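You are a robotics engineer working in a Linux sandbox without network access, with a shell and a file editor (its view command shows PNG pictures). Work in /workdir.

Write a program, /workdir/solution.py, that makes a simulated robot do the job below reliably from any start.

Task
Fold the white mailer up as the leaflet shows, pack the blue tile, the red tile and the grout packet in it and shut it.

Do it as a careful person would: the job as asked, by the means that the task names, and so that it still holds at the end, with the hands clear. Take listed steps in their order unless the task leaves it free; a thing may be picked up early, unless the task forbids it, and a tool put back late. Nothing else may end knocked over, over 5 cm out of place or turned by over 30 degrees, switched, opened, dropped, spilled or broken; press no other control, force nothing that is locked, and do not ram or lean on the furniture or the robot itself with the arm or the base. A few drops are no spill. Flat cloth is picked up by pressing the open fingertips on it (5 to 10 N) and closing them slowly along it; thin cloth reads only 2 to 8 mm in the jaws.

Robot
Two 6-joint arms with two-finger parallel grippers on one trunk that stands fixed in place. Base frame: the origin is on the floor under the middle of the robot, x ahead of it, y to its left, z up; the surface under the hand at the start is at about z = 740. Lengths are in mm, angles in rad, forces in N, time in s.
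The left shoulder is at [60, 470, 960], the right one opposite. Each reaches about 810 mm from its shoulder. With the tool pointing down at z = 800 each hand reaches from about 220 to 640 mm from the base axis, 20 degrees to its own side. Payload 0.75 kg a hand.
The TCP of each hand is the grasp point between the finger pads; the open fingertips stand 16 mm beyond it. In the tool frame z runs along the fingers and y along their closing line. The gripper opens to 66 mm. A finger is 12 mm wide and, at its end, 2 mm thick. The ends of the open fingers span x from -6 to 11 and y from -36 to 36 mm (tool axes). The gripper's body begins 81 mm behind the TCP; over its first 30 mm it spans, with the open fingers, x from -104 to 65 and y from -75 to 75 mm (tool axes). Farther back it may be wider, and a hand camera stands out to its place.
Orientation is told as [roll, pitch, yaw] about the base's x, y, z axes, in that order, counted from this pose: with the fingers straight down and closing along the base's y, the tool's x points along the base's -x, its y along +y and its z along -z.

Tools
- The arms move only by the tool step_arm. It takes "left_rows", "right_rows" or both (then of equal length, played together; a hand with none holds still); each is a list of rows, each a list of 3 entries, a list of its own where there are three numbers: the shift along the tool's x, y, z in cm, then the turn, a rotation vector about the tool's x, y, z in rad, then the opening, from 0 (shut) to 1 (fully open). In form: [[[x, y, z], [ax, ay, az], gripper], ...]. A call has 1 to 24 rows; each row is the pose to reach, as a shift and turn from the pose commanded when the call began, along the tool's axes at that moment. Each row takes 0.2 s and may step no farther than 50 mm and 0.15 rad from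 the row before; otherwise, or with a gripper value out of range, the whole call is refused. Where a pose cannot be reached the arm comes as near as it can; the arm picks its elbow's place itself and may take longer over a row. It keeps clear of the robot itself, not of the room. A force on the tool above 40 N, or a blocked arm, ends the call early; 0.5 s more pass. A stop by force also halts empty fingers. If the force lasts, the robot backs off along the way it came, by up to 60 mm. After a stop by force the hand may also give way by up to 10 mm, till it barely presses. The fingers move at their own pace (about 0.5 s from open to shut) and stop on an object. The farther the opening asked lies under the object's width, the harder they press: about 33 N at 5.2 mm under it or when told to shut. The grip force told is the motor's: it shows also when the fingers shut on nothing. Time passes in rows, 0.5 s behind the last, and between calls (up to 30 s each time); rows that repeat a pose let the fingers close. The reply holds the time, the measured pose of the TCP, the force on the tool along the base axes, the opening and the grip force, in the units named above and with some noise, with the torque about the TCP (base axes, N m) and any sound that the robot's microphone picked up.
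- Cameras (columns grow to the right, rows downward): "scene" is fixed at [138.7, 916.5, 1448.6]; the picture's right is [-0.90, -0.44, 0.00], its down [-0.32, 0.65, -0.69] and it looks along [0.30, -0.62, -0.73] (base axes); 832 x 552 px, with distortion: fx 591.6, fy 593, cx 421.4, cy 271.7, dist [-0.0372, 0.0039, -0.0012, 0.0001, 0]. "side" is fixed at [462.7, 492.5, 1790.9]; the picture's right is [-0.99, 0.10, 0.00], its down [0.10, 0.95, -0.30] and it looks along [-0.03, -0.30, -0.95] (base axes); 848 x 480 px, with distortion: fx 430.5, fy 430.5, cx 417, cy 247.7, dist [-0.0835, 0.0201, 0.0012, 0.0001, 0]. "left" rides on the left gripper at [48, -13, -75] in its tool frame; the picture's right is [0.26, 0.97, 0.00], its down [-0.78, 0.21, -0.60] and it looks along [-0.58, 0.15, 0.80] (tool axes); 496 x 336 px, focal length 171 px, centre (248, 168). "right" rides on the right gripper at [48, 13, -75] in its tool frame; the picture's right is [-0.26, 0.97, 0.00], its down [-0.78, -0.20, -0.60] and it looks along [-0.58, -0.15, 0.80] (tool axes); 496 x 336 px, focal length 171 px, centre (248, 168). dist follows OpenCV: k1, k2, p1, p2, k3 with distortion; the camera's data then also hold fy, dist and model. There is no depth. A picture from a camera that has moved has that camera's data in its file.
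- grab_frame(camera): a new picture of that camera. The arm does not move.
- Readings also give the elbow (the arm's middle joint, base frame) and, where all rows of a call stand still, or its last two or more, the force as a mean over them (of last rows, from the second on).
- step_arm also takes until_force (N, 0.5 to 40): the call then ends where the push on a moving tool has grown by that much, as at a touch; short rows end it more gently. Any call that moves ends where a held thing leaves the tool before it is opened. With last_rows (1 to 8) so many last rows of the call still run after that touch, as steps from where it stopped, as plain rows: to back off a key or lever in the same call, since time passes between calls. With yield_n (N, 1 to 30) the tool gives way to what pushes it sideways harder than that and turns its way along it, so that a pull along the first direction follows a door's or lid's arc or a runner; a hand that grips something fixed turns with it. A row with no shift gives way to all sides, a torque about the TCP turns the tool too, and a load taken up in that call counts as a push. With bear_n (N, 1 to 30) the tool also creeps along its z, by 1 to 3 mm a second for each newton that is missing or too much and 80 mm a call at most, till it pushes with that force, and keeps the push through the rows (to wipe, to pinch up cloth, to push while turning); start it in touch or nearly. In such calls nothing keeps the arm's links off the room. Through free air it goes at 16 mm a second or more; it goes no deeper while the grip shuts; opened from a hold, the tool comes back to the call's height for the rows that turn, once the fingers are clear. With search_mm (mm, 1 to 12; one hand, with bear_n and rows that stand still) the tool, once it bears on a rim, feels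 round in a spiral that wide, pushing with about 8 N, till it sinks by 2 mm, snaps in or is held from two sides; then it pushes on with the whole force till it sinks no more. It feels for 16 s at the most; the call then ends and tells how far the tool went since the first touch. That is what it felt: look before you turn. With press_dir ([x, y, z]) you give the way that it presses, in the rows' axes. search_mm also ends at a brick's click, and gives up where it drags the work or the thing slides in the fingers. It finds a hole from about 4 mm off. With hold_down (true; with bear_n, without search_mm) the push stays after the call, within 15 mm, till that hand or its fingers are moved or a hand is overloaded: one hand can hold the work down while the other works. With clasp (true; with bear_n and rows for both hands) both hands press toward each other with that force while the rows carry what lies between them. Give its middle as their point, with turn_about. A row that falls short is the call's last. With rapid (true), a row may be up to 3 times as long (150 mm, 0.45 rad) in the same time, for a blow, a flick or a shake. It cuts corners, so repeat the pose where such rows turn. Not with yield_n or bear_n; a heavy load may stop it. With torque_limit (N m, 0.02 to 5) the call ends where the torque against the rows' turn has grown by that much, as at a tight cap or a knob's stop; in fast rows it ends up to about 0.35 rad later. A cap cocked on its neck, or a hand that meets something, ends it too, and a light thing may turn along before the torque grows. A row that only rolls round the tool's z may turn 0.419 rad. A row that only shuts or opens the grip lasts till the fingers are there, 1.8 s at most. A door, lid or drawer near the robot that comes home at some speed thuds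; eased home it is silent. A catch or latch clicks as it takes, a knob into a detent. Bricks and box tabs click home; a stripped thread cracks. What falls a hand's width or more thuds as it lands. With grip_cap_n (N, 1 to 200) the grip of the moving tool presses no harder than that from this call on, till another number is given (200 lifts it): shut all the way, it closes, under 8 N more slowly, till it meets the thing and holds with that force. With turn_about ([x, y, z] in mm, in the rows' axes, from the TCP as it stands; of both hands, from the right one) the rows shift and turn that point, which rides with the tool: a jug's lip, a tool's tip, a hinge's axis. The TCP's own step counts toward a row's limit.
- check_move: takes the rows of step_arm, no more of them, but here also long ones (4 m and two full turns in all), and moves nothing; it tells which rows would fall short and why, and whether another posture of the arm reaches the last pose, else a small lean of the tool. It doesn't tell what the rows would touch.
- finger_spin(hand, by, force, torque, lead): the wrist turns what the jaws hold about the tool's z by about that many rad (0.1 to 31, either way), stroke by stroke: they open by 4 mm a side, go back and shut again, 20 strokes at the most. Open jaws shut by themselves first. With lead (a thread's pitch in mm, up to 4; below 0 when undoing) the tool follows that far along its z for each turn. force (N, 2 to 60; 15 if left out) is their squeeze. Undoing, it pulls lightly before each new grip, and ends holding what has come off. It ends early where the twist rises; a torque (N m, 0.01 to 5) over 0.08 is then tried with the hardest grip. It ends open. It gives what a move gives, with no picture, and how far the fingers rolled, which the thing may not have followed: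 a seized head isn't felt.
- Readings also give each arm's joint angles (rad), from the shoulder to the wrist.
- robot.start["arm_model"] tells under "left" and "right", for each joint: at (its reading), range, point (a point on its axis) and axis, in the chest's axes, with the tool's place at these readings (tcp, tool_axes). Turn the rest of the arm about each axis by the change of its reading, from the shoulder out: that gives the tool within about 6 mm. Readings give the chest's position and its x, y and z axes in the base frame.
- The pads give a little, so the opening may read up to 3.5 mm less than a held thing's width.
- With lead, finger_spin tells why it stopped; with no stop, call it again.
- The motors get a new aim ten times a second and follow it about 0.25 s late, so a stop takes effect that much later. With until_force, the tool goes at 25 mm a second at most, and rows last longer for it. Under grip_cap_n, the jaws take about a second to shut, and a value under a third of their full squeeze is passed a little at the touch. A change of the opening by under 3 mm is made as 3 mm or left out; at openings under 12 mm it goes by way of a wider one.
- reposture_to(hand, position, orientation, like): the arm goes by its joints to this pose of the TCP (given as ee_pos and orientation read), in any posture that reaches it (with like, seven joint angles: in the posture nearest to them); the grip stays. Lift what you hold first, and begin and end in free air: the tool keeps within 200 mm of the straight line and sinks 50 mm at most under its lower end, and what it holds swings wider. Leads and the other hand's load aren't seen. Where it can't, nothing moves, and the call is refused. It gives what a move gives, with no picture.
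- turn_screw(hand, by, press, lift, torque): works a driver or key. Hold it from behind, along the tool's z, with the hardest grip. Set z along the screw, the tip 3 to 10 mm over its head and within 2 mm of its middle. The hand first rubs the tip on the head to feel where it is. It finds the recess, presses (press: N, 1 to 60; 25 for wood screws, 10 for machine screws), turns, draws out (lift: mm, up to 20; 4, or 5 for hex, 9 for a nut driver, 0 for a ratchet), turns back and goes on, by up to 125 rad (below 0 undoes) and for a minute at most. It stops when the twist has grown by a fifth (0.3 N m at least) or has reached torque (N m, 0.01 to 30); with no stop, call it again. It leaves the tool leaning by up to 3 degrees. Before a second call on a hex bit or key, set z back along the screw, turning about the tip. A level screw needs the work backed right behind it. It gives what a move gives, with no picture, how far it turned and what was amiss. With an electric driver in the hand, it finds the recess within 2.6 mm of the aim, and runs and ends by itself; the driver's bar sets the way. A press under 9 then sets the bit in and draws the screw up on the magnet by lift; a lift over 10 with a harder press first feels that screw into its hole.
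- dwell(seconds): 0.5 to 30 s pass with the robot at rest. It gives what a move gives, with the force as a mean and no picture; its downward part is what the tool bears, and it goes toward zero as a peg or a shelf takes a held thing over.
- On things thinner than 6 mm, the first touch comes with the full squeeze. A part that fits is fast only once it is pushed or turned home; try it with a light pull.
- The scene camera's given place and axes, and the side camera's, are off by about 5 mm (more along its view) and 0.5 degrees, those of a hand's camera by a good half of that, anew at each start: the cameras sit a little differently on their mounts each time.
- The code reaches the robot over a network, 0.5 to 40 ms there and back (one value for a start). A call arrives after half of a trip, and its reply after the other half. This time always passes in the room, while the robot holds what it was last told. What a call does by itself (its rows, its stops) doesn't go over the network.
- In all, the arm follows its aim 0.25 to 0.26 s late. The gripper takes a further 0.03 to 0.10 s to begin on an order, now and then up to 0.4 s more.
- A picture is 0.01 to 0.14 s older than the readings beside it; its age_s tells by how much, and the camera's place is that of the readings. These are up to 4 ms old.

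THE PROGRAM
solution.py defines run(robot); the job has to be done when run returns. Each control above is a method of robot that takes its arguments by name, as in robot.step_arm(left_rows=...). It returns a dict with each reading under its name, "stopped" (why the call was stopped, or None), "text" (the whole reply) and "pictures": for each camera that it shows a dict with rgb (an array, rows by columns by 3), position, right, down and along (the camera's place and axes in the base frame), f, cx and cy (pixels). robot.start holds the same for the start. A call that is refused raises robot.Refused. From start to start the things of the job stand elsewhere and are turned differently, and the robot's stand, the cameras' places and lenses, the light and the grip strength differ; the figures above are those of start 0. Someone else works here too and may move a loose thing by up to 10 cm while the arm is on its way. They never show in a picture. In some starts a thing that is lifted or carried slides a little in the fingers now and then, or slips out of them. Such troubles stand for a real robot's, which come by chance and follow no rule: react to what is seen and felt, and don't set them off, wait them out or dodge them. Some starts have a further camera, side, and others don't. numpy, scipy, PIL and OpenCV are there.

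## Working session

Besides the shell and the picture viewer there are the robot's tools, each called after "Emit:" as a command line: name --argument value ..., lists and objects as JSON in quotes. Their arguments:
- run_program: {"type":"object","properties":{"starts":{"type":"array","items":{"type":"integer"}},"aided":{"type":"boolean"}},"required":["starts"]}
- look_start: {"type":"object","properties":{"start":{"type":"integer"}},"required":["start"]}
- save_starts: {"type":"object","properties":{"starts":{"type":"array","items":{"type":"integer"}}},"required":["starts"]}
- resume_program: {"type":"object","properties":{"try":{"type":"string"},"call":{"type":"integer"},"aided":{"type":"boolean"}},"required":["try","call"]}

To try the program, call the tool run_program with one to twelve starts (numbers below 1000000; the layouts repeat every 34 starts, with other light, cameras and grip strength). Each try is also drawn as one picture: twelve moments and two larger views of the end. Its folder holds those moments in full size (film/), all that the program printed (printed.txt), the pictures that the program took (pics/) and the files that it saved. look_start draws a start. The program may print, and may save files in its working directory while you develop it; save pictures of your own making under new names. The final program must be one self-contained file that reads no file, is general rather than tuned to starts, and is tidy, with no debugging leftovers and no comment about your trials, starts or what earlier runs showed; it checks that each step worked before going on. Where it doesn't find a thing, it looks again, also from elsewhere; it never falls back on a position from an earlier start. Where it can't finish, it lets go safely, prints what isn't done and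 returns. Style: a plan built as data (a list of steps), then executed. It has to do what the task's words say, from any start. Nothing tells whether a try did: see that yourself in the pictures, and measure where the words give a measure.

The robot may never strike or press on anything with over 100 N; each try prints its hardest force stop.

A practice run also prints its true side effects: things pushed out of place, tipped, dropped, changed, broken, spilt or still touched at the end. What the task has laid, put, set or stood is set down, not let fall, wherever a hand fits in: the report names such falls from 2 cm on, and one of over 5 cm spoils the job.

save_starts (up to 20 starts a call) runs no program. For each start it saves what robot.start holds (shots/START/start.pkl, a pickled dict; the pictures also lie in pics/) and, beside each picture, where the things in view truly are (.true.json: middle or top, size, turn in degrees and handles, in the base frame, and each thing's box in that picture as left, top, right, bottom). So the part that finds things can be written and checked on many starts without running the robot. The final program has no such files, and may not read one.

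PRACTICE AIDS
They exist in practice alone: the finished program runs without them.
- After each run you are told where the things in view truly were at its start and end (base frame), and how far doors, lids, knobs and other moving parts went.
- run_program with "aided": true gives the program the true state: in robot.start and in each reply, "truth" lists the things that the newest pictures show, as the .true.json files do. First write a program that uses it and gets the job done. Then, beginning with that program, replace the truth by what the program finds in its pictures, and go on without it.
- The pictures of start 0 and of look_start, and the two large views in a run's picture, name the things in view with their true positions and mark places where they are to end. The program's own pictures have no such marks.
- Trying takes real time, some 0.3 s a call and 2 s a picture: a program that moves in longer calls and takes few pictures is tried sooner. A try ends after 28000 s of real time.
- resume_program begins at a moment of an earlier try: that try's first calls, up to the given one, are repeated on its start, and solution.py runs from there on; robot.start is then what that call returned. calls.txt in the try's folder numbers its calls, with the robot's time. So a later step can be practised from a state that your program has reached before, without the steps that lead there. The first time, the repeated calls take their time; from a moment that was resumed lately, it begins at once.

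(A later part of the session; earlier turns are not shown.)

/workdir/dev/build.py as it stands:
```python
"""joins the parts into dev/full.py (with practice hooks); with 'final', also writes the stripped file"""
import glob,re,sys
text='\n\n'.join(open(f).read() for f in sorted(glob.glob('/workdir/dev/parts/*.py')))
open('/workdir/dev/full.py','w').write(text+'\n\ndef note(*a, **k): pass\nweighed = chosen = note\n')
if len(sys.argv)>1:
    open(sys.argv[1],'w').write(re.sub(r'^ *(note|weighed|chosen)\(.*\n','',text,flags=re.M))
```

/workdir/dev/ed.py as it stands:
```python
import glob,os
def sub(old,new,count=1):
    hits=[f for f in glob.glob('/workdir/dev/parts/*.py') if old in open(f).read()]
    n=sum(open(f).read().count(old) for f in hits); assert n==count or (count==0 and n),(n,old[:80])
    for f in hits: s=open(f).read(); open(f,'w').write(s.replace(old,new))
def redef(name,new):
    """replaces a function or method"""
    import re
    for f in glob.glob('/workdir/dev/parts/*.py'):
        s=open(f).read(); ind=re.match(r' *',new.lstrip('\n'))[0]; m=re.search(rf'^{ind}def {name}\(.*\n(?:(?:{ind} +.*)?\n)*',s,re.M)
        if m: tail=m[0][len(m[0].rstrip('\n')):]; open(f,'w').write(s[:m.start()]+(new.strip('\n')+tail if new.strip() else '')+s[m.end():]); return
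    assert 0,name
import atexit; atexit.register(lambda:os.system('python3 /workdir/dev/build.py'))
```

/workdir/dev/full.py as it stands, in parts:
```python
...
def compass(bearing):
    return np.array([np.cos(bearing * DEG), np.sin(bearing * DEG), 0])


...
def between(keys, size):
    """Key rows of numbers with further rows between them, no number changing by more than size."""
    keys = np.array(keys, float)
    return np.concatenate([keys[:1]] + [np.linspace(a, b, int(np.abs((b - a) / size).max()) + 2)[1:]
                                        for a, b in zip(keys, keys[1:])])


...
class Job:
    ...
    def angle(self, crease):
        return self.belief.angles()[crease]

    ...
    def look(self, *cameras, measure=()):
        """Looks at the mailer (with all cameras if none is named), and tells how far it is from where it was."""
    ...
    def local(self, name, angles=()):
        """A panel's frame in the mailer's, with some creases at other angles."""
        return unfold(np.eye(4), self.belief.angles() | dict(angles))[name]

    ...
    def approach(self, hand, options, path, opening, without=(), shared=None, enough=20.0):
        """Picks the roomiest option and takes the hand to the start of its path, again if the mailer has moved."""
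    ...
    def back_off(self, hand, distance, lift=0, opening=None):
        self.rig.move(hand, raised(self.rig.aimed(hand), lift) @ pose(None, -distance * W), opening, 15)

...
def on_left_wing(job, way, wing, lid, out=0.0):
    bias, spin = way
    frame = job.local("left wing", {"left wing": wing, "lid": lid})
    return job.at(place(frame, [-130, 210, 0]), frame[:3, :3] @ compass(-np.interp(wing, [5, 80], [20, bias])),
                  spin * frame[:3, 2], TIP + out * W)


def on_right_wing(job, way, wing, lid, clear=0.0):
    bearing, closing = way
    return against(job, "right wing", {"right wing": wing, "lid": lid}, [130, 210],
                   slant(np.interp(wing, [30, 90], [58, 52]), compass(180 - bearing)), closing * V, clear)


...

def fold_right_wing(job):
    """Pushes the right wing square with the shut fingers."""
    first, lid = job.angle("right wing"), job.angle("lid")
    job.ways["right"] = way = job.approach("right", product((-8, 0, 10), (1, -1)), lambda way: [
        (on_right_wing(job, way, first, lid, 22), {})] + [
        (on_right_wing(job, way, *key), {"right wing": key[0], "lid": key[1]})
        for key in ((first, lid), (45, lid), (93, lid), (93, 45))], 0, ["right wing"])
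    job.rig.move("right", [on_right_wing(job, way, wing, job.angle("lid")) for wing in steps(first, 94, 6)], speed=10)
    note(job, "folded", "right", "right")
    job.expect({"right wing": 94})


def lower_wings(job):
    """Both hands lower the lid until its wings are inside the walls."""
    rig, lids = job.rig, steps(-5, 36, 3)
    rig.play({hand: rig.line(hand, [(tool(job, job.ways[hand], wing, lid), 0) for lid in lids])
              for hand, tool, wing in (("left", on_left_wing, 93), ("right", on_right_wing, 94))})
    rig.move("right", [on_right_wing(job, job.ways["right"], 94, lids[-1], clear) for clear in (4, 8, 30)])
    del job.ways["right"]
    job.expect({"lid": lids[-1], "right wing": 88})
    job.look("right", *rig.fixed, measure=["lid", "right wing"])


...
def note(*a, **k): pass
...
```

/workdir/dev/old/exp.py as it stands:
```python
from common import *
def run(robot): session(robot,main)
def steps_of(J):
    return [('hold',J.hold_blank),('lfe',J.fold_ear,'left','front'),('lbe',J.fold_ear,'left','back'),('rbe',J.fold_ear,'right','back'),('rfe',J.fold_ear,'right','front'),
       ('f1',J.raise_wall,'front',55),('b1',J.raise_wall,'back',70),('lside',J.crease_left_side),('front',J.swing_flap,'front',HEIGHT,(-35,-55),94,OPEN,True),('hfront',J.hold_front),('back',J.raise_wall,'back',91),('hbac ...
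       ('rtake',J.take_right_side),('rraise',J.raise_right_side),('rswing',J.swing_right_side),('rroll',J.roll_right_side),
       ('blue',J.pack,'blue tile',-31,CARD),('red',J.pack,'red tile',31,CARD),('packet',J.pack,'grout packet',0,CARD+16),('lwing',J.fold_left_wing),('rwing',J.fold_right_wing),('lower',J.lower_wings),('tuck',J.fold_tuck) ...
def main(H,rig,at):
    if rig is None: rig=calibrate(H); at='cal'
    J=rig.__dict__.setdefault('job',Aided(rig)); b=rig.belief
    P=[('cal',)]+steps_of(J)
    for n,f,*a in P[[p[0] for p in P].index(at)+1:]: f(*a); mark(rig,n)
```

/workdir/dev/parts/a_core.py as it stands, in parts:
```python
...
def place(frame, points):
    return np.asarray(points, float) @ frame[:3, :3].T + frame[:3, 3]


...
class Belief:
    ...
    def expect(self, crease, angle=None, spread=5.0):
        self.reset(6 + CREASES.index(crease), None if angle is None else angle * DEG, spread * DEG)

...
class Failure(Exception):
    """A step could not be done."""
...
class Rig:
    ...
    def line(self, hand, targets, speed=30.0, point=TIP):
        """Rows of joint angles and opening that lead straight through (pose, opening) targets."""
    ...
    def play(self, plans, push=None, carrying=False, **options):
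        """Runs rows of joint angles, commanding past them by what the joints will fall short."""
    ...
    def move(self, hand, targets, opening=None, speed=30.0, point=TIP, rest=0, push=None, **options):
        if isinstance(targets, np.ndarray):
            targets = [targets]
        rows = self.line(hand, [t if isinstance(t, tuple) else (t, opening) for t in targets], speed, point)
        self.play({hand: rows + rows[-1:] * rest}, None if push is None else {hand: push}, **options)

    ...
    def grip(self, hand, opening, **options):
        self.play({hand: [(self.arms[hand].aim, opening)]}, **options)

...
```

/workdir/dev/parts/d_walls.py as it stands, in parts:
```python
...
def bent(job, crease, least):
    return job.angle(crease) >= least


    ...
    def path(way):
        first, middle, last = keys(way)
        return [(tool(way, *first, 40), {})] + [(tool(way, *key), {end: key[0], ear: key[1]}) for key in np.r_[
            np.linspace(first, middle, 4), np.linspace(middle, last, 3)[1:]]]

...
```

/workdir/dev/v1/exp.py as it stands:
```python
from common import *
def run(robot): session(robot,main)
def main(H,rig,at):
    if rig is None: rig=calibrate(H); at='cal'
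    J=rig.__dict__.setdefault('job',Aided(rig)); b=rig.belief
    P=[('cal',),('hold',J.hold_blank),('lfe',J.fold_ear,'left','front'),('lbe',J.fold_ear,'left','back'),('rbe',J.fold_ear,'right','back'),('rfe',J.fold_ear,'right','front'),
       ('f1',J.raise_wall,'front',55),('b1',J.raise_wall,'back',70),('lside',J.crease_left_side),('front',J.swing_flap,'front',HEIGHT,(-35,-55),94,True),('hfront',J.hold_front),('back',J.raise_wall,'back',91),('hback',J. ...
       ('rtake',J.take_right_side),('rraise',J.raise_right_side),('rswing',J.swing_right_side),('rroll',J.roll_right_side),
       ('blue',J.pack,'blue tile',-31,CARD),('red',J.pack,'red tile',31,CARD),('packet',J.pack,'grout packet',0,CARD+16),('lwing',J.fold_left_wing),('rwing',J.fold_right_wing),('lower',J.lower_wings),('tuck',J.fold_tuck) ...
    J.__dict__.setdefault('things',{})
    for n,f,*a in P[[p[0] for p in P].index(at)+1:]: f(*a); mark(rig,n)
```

Emit:
resume_program --try "065_start26" --call 323 --aided true

```text
start 26: the program ran to its end; ended at 848 s after 257 calls; force stops 0; side effects: sample board was pushed out of place; sample box left dust is still touched; picture: runs/066_start26/film.png
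truly, at the start (base frame, mm): white mailer middle [383.0, 390.0, 741.0], turned -58.0 degrees; blue tile middle [418.0, -134.0, 757.0], turned 0.0 degrees; white mailer inside top [386.0, 392.0, 742.0], turned -58.0 degrees; red tile middle [420.0, -49.0, 757.0], turned 0.0 degrees; grout packet middle [422.0, 36.0, 758.0], turned -5.0 degrees; white mailer front wall middle [303.0, 339.0, 741.0], turned to 0.0 degrees (shut 90.0, open 0.0); white mailer right front ear middle [368.0, 238.0, 741.0], turned to -0.0 degrees (shut 90.0, open 0.0); white mailer right outer wall middle [452.0, 280.0, 741.0], turned to 0.0 degrees (shut 90.0, open 0.0); sample board middle [420.0, -49.0, 744.0], turned -2.0 degrees; white mailer right wall top middle [472.0, 249.0, 741.0], turned to 0.0 degrees (shut 90.0, open 0.0); white mailer left front ear middle [239.0, 442.0, 741.0], turned to -0.0 degrees (shut 90.0, open 0.0); white mailer back wall middle [463.0, 441.0, 741.0], turned to -0.0 degrees (shut 90.0, open 0.0); white mailer left outer wall middle [313.0, 500.0, 741.0], turned to -0.0 degrees (shut 90.0, open 0.0); white mailer right inner wall middle [491.0, 219.0, 741.0], turned to 0.0 degrees (shut 90.0, open 0.0); white mailer right back ear middle [526.0, 338.0, 741.0], turned to 0.0 degrees (shut 90.0, open 0.0); white mailer left wall top middle [294.0, 530.0, 741.0], turned to 0.0 degrees (shut 90.0, open 0.0)
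truly, at the end (base frame, mm): white mailer middle [330.0, 293.0, 741.0], turned -108.0 degrees; blue tile middle [344.0, 320.0, 750.0], turned 162.0 degrees; white mailer inside top [334.0, 291.0, 742.0], turned -108.0 degrees; red tile middle [319.0, 263.0, 750.0], turned -19.0 degrees; grout packet middle [333.0, 293.0, 767.0], turned 162.0 degrees; white mailer right lid wing middle [315.0, 179.0, 857.0], turned to 14.8 degrees (shut 90.0, open 0.0); white mailer left lid wing middle [360.0, 367.0, 847.0], turned to 106.1 degrees (shut 90.0, open 0.0); white mailer left wall top middle [359.0, 382.0, 809.0], turned to 88.1 degrees (shut 90.0, open 0.0); white mailer right wall top middle [301.0, 204.0, 809.0], turned to 87.8 degrees (shut 90.0, open 0.0); white mailer lid middle [356.0, 284.0, 859.0], turned to 31.7 degrees (shut 90.0, open 0.0); white mailer left inner wall middle [358.0, 380.0, 776.0], turned to 92.1 degrees (shut 90.0, open 0.0); white mailer left outer wall middle [360.0, 384.0, 775.0], turned to 89.6 degrees (shut 90.0, open 0.0); white mailer right outer wall middle [300.0, 201.0, 775.0], turned to 89.6 degrees (shut 90.0, open 0.0); white mailer right inner wall middle [302.0, 206.0, 776.0], turned to 92.1 degrees (shut 90.0, open 0.0); white mailer tuck flap middle [309.0, 299.0, 936.0], turned to 0.0 degrees (shut 90.0, open 0.0); white mailer front wall middle [272.0, 312.0, 775.0], turned to 89.4 degrees (shut 90.0, open 0.0)
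truly, parts that move: white mailer front wall turns from 90 (shut) to 0 (open) degrees: 0 at the start, 0 to 91.7 on the way, 89.4 at the end; white mailer right front ear turns from 90 (shut) to 0 (open) degrees: -0 at the start, -0 to 105.6 on the way, 89.5 at the end; white mailer right outer wall turns from 90 (shut) to 0 (open) degrees: 0 at the start, -2.4 to 90.3 on the way, 89.6 at the end; white mailer right wall top turns from 90 (shut) to 0 (open) degrees: 0 at the start, -0.2 to 100.9 on the way, 87.8 at the end; white mailer left front ear turns from 90 (shut) to 0 (open) degrees: -0 at the start, -0 to 96.1 on the way, 89.6 at the end; white mailer back wall turns from 90 (shut) to 0 (open) degrees: -0 at the start, -0 to 91.7 on the way, 91.1 at the end; white mailer left outer wall turns from 90 (shut) to 0 (open) degrees: -0 at the start, -0 to 96 on the way, 89.6 at the end; white mailer right inner wall turns from 90 (shut) to 0 (open) degrees: 0 at the start, 0 to 103.5 on the way, 92.1 at the end
Could not fold the wings in: it did not come out as it should
```

```bash
cd /workdir; N=32 ./last
```

```text
20:11
== 066_start26
502 sight 1.03 grou 428 -19 749 -4 | err 8 5 0 yaw -0 tilt 0
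505 sight 0.93 red 426 -103 749 1 | err 7 6 0 yaw 0 tilt 0
507 gripped R [381 94 11] miss [-0.4 1. -0.4] g 49.6 F [5 -3 4]
512 held 0.87 [0.5 0. ] red 295 0 785 90 | err 6 5 1 yaw -0 tilt 0
514 down R [286 -41 2] miss [-0.2 -0.2 -2.2] g 49.6 F [5 -2 8]
517 sight 0.94 red 295 -1 740 -90 | err 6 4 0 yaw -0 tilt 0
521 sight 0.91 red 296 -2 740 90 | err 7 3 0 yaw 0 tilt 0
523 gripped L [285 -40 0] miss [1.9 0.6 2.3] g 49.6 F [-9 -5 5]
532 look lsi 572/684 lbe~94/90
533 held 0.89 [-2. -0.] red 352 252 833 -4 | err 7 4 -1 yaw 0 tilt 1
535 down L [31 0 4] miss [0.2 2.7 0.7] g 49.6 F [0 -1 5]
538 sight 0.81 red 350 251 742 -4 | err 7 3 -0 yaw -0 tilt 0
538 MARK pack red tile t=781 real 370
542 sight 1.02 grou 428 -19 749 -4 | err 8 5 0 yaw -0 tilt 0
544 sight 0.99 grou 429 -21 749 -4 | err 9 3 0 yaw -0 tilt 0
546 gripped L [295 92 8] miss [2.7 0.4 3.9] g 44.0 F [-4 -3 3]
554 look lsi 573/695 lbe~94/90
555 held 0.94 [-1. -1.5] grou 356 280 831 -3 | err 5 2 -3 yaw 0 tilt 1
557 down L [-1 1 20] miss [0.7 1.6 0.7] g 44.0 F [1 2 4]
560 sight 1.00 grou 354 283 758 -3 | err 5 3 -0 yaw 0 tilt 0
560 MARK pack grout packet t=812 real 401
563 look l 176/198 lbe~94/90
570 look rsi 502/606 L:-12 lw:93 | B=90 L=-13 lw=90
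570 MARK fold_left_wing t=831 real 424
572 look r 165/221
574 folded R [93 46 156] miss [-4.9 -10.6 0.8] g 0.0 F [16 -8 2] | rw=29 lw=103 x=334 y=298 yaw=-103
574 MARK fold_right_wing t=841 real 444
579 LOST rsi 143/455 L:45 rw:21 L~45/32 rw~21/15 lw~92/106 d~14,-12 | L=32 rw=15 lw=106 x=330 y=293 yaw=-108
580 look rsil 478/582 L:32 rw:16 lw~91/106 d~-16,12
580 MARK lower_wings t=847 real 465
580 PRINT Could not fold the wings in: it did not come out as it should @
580 STOP
```

```bash
cd /workdir/dev; cat > /tmp/e.py <<'E'
import sys; sys.path.insert(0,'/workdir/dev')
from ed import *
redef('on_right_wing','''
def on_right_wing(job, way, wing, lid, opening=0.0, out=0.0):
    """The pose and opening with a fingertip on the right wing's outer face, turned with it as far as the arm gets."""
    most, bias, spin = way
    spot = place(job.local("right wing", {"right wing": wing, "lid": lid}), [128, 205, -CARD / 2])
    lie = job.local("right wing", {"right wing": min(wing, most), "lid": min(lid, 0)})[:3, :3]
    return job.at(spot, lie @ compass(180 + bias), spin * lie[:, 2], pad(max(opening, CARD), -spin) + out * W), opening
''')
redef('fold_right_wing','''
def fold_right_wing(job):
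    """Grips the right wing and folds it part way, and pushes it square with one finger."""
    def keys(way):
        first, lid = job.angle("right wing"), job.angle("lid")
        return [(first, lid, 0), (max(first, way[0]), lid, 0), (max(first, way[0]) + 4, lid, 30), (94, lid, 30)]

    job.ways["right"] = way = job.approach("right", product((62, 55, 48), (20, 10, 30), (1, -1)), lambda way: [
        (on_right_wing(job, way, *keys(way)[0], 45)[0], {})] + [
        (on_right_wing(job, way, *key)[0], {"right wing": key[0], "lid": key[1]})
        for key in keys(way) + [(94, 40, 30)]], 30, ["right wing"], enough=10)
    job.rig.move("right", on_right_wing(job, way, *keys(way)[0])[0], speed=10)
    job.rig.grip("right", 0, grip_cap_n=8)
    job.rig.move("right", [on_right_wing(job, way, *key) for key in between(keys(way)[:2], 5)])
    note(job, "part", "right", "right")
    job.rig.move("right", [on_right_wing(job, way, *key) for key in between(keys(way)[1:], 5)], grip_cap_n=200)
    note(job, "folded", "right", "right")
    job.expect({"right wing": 94})
    job.look("right", *job.rig.fixed, measure=["right wing"])
    if not bent(job, "right wing", 84):
        raise Failure("the right wing did not fold")
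''')
sub('''    rig.play({hand: rig.line(hand, [(tool(job, job.ways[hand], wing, lid), 0) for lid in lids])
              for hand, tool, wing in (("left", on_left_wing, 93), ("right", on_right_wing, 94))})
    rig.move("right", [on_right_wing(job, job.ways["right"], 94, lids[-1], clear) for clear in (4, 8, 30)])
''','''    rig.play({"left": rig.line("left", [(on_left_wing(job, job.ways["left"], 93, lid), 0) for lid in lids]),
              "right": rig.line("right", [on_right_wing(job, job.ways["right"], 94, lid, 30) for lid in lids])})
    note(job, "lowered", "right", "right")
    job.back_off("right", 55)
''')
E
python3 /tmp/e.py; N=100 python3 redo.py 66:26 560 | grep -E 'chose|PRINT|File' | cut -d' ' -f3- | tr '\n' ';'; cd ..; N=60 G='.' X='sight|look|MARK' C=125 ./last 66 | head -42
```

```text
9 (74, -1);10 (55, 20, 1);23 (0, -1);14 (1, 0);24 270;22 (20, 1);20:14
== 066_start26
323 resumed 065_start26 stand_back_wall 0.7
339 rolled L [-86 0 28] miss [-1.7 -0.4 0.3] g 20.4 F [-1 -5 3] | lfe=90 lo=90 lr=102 lbe=90 li=62
341 squeezed L [-92 1 28] miss [-1.6 -0.9 -4.2] g 6.2 F [0 -2 15] | lr=73 li=108
344 seated 0 L [-92 -2 18] miss [0.3 2.6 3.1] g 6.2 F [2 6 10] | lr=85 li=96
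349 squeezed L [-92 1 26] miss [-1.7 -0.8 -1.3] g 6.2 F [2 5 3] | lr=78 li=102
352 seated 0 L [-92 -2 16] miss [0.5 2.7 2.9] g 6.0 F [2 6 9] | lr=87 li=93
357 squeezed L [-92 2 26] miss [-1.5 -1.8 -2.1] g 6.2 F [2 6 3] | lr=81 li=100
360 seated 0 L [-92 -1 16] miss [0.5 2.5 3.3] g 6.0 F [2 6 9] | lr=88 li=93
 > 382 heard: click, click
386 tilted L [-99 3 23] miss [1.4 -2.9 -2.8] g 5.6 F [0 1 6] | x=338 y=280 tilt=12
390 under R [175 -32 53] miss [-0.4 -0.6 -1. ] g 66.0 F [8 -1 4] | ro=7 rr=4 ri=3 x=343 y=278 tilt=4
392 grip R [190 -33 25] miss [0.3 0.3 -1.6] g 1.2 F [-1 1 6] | ro=1 rr=12 ri=13 x=345
402 ears L [103 2 63] miss [-2.4 -1. -1.6] g 64.8 F [5 3 9] | F=87 rfe=102 ro=11 B=86 rbe=97 y=276
403 (10, 20, 66.0) R [175 -33 54] miss [-1.1 -0.5 1.3] g 65.6 F [-1 0 -9] | ro=13 rr=5 ri=5
404 (50, 8, 66.0) R [142 -32 105] miss [-0.8 -0.7 1.7] g 65.6 F [9 -2 2] | rfe=105 ro=49 rbe=100
405 (72, 8, 66.0) R [109 -33 124] miss [-1.2 -0.1 -0.2] g 65.6 F [11 -2 3] | ro=71
406 (42, 4, 66.0) R [154 -35 97] miss [-1.1 1.7 -0.1] g 65.6 F [-11 4 -7] | ro=42 rr=2 ri=2
414 pinned L [-48 -14 1] miss [0.1 2.1 1.1] g 0.0 F [-1 -3 13]
416 over R [65 -33 83] miss [2.2 -0.4 -5.2] g 0.0 F [-2 -2 5] | rfe=90 ro=90 rr=58 ri=12 rbe=90
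424 taken L [79 21 97] miss [-1.6 0.3 0.5] g 65.4 F [0 1 5] | rr=72
428 astride L [82 28 68] miss [-0.7 -0.1 0.1] g 65.6 F [-5 -6 3] | rr=74 ri=9 y=285
430 rolled L [87 26 29] miss [0.6 -0.1 -0.2] g 20.4 F [5 7 -4] | rr=101 ri=62 x=341
432 squeezed L [94 29 29] miss [-0.3 -3.2 -4.3] g 5.6 F [-7 -7 12] | rr=77 ri=104 x=343 tilt=7
 > 434 heard: click, click
435 seated 2 L [87 23 14] miss [6.5 6. 7.9] g 6.0 F [-1 2 10] | rr=88 B=88 ri=92 y=289 tilt=0
448 route [349.2 293. -96.4] to [350. 280. -94.] | x=341 yaw=-97
449 slid L [-84 2 21] miss [3.5 -3.7 -1.4] g 5.6 F [-3 -4 4] | x=346 y=278 yaw=-94 tilt=3
467 gripped R [466 99 10] miss [0.8 0.5 0.2] g 49.6 F [1 -1 4]
473 held 0.94 [0.5 0. ] blue 295 4 786 90 | err 6 5 0 yaw 0 tilt 1
475 down R [286 -42 2] miss [-0. 1.5 -1.8] g 49.6 F [6 -1 8]
484 gripped L [288 -43 2] miss [0.4 2.9 0.4] g 49.6 F [-1 -1 6]
493 held 0.96 [-6. -1.] blue 350 314 832 -3 | err 1 3 0 yaw -0 tilt 0
495 down L [-29 6 5] miss [-1.6 2.8 -0. ] g 49.6 F [1 -1 11]
507 gripped R [381 94 11] miss [-0.4 1. -0.4] g 49.6 F [5 -3 4]
512 held 0.87 [0.5 0. ] red 295 0 785 90 | err 6 5 1 yaw -0 tilt 0
514 down R [286 -41 2] miss [-0.2 -0.2 -2.2] g 49.6 F [5 -2 8]
523 gripped L [285 -40 0] miss [1.9 0.6 2.3] g 49.6 F [-9 -5 5]
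533 held 0.89 [-2. -0.] red 352 252 833 -4 | err 7 4 -1 yaw 0 tilt 1
535 down L [31 0 4] miss [0.2 2.7 0.7] g 49.6 F [0 -1 5]
546 gripped L [295 92 8] miss [2.7 0.4 3.9] g 44.0 F [-4 -3 3]
```

Emit:
resume_program --try "066_start26" --call 570 --aided true

```text
start 26: the program ran to its end; ended at 940 s after 69 calls; force stops 0; side effects: none; picture: runs/067_start26/film.png
truly, at the start (base frame, mm): white mailer middle [383.0, 390.0, 741.0], turned -58.0 degrees; blue tile middle [418.0, -134.0, 757.0], turned 0.0 degrees; white mailer inside top [386.0, 392.0, 742.0], turned -58.0 degrees; red tile middle [420.0, -49.0, 757.0], turned 0.0 degrees; grout packet middle [422.0, 36.0, 758.0], turned -5.0 degrees; white mailer front wall middle [303.0, 339.0, 741.0], turned to 0.0 degrees (shut 90.0, open 0.0); white mailer right front ear middle [368.0, 238.0, 741.0], turned to -0.0 degrees (shut 90.0, open 0.0); white mailer right outer wall middle [452.0, 280.0, 741.0], turned to 0.0 degrees (shut 90.0, open 0.0); sample board middle [420.0, -49.0, 744.0], turned -2.0 degrees; white mailer right wall top middle [472.0, 249.0, 741.0], turned to 0.0 degrees (shut 90.0, open 0.0); white mailer left front ear middle [239.0, 442.0, 741.0], turned to -0.0 degrees (shut 90.0, open 0.0); white mailer back wall middle [463.0, 441.0, 741.0], turned to -0.0 degrees (shut 90.0, open 0.0); white mailer left outer wall middle [313.0, 500.0, 741.0], turned to -0.0 degrees (shut 90.0, open 0.0); white mailer right inner wall middle [491.0, 219.0, 741.0], turned to 0.0 degrees (shut 90.0, open 0.0); white mailer right back ear middle [526.0, 338.0, 741.0], turned to 0.0 degrees (shut 90.0, open 0.0); white mailer left wall top middle [294.0, 530.0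, 741.0], turned to 0.0 degrees (shut 90.0, open 0.0)
truly, at the end (base frame, mm): white mailer left wall top middle [354.0, 376.0, 809.0], turned to 88.0 degrees (shut 90.0, open 0.0); white mailer left outer wall middle [354.0, 378.0, 775.0], turned to 89.6 degrees (shut 90.0, open 0.0); white mailer left lid wing middle [353.0, 370.0, 781.0], turned to 88.4 degrees (shut 90.0, open 0.0); white mailer left inner wall middle [354.0, 373.0, 776.0], turned to 92.0 degrees (shut 90.0, open 0.0); white mailer lid middle [352.0, 282.0, 807.0], turned to 90.8 degrees (shut 90.0, open 0.0); white mailer front wall middle [290.0, 283.0, 775.0], turned to 89.2 degrees (shut 90.0, open 0.0); white mailer tuck flap middle [292.0, 283.0, 774.0], turned to 88.8 degrees (shut 90.0, open 0.0); white mailer back wall middle [412.0, 281.0, 775.0], turned to 91.1 degrees (shut 90.0, open 0.0); sample board middle [421.0, -49.0, 744.0], turned -2.0 degrees; white mailer right wall top middle [350.0, 188.0, 809.0], turned to 87.3 degrees (shut 90.0, open 0.0); white mailer right lid wing middle [350.0, 194.0, 781.0], turned to 89.0 degrees (shut 90.0, open 0.0); white mailer right outer wall middle [350.0, 186.0, 775.0], turned to 89.6 degrees (shut 90.0, open 0.0)
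truly, parts that move: white mailer front wall turns from 90 (shut) to 0 (open) degrees: 0 at the start, 0 to 89.5 on the way, 89.2 at the end; white mailer right front ear turns from 90 (shut) to 0 (open) degrees: -0 at the start, -0 to 105.6 on the way, 89.5 at the end; white mailer right outer wall turns from 90 (shut) to 0 (open) degrees: 0 at the start, 0 to 90.3 on the way, 89.6 at the end; white mailer right wall top turns from 90 (shut) to 0 (open) degrees: 0 at the start, 0 to 100.9 on the way, 87.3 at the end; white mailer left front ear turns from 90 (shut) to 0 (open) degrees: -0 at the start, -0 to 89.9 on the way, 89.5 at the end; white mailer back wall turns from 90 (shut) to 0 (open) degrees: -0 at the start, -0 to 91.7 on the way, 91.1 at the end; white mailer left outer wall turns from 90 (shut) to 0 (open) degrees: -0 at the start, -0 to 90.3 on the way, 89.6 at the end; white mailer right inner wall turns from 90 (shut) to 0 (open) degrees: 0 at the start, 0 to 103.5 on the way, 92.2 at the end
```

```bash
cd /workdir; N=32 ./last
```

```text
20:24
== 067_start26
570 resumed 066_start26 fold_left_wing 0.5
572 look r 175/201 d~7,5 | rr=88 lfe=90 B=90 lo=90 lr=88 lbe=90 L=-13 lw=91 li=92 x=347 y=279 yaw=-93
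576 part R [111 46 150] miss [-0.3 -1.1 0.1] g 1.6 F [14 -3 3] | ro=90 ri=92 rbe=90 rw=54
578 folded R [76 35 153] miss [-2.6 -5.7 0.4] g 30.4 F [15 -2 2] | rw=93
581 look rsi 336/384 rw:95
581 MARK fold_right_wing t=848 real 39
583 lowered R [75 -24 104] miss [-1.4 -1.6 2. ] g 30.4 F [0 0 2] | rfe=90 L=32 lw=92 y=281
587 look rsi 670/745 L:33 rw:89 | F=89 rw=87
587 MARK lower_wings t=855 real 58
591 look r 137/166
600 look lrsi 705/836 L:43 T:87 lw:96 rw:88 ri~184/180 lw~96/88 | L=42 T=87 lw=88 x=349
600 MARK fold_tuck t=878 real 108
603 look l 90/91 ri~184/180 lw~96/88
 > 606 stopped in row 1 (left hand): the held thing left the tool; the commanded pose is now the measured one
611 taken L [-2 -23 128] miss [1.8 0.3 1.7] g 54.2 F [0 1 4] | L=44 x=352 yaw=-91
612 tuck (118, 45) L [0 -18 120] miss [-0.3 0.7 0.4] g 42.4 F [5 5 0] | L=48 T=115
613 tuck (118, 60) L [0 -27 100] miss [0.3 -0.4 -0.6] g 39.6 F [0 -1 6] | L=60 rw=88 T=119
614 tuck (108, 68) L [0 -34 87] miss [0.1 -0.3 -0.7] g 47.2 F [0 0 4] | L=68 T=107
620 look lrsi 766/840 L:66 T:108 lw:96 rw:88 T~108/104 lw~96/88 | T=104
620 MARK tuck_in t=904 real 157
622 look l 44/44 T~108/104 lw~96/88
623 down L [-1 -41 68] miss [1. -0.2 -1.5] g 0.0 F [1 2 5] | L=90 T=90
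625 pressed L [-2 -42 66] miss [1.8 0.5 1. ] g 0.0 F [0 3 20]
630 look lrsi 528/567 L:89 T:90 lw:96 rw:88 lw~96/88
630 MARK press_lid t=917 real 174
637 pushed R [465 78 6] miss [-1.4 -2. -0.1] g 66.0 F [6 -7 3]
638 MARK push_board_back t=936 real 188
639 END F=91 B=92 L=89 T=90 ro=89 rr=92 ri=94 rw=88 rfe=90 rbe=86 lo=90 lr=88 li=92 lw=96 lfe=90 lbe=94
```

```bash
cd /workdir; cat solution.py; cat dev/exp.py; wc -l dev/parts/*.py
```

```text
import sys, traceback
sys.path.insert(0, '/workdir/dev')
def run(robot):
    import exp
    exp.run(robot)
from harness import *
def run(robot): session(robot,fails=0)
  1012 dev/parts/a_core.py
   146 dev/parts/b_job.py
   154 dev/parts/c_start.py
   236 dev/parts/d_walls.py
   247 dev/parts/e_sides.py
   131 dev/parts/e_tow.py
   149 dev/parts/f_pack.py
   169 dev/parts/g_shut.py
   110 dev/parts/h_plan.py
  2354 total
```

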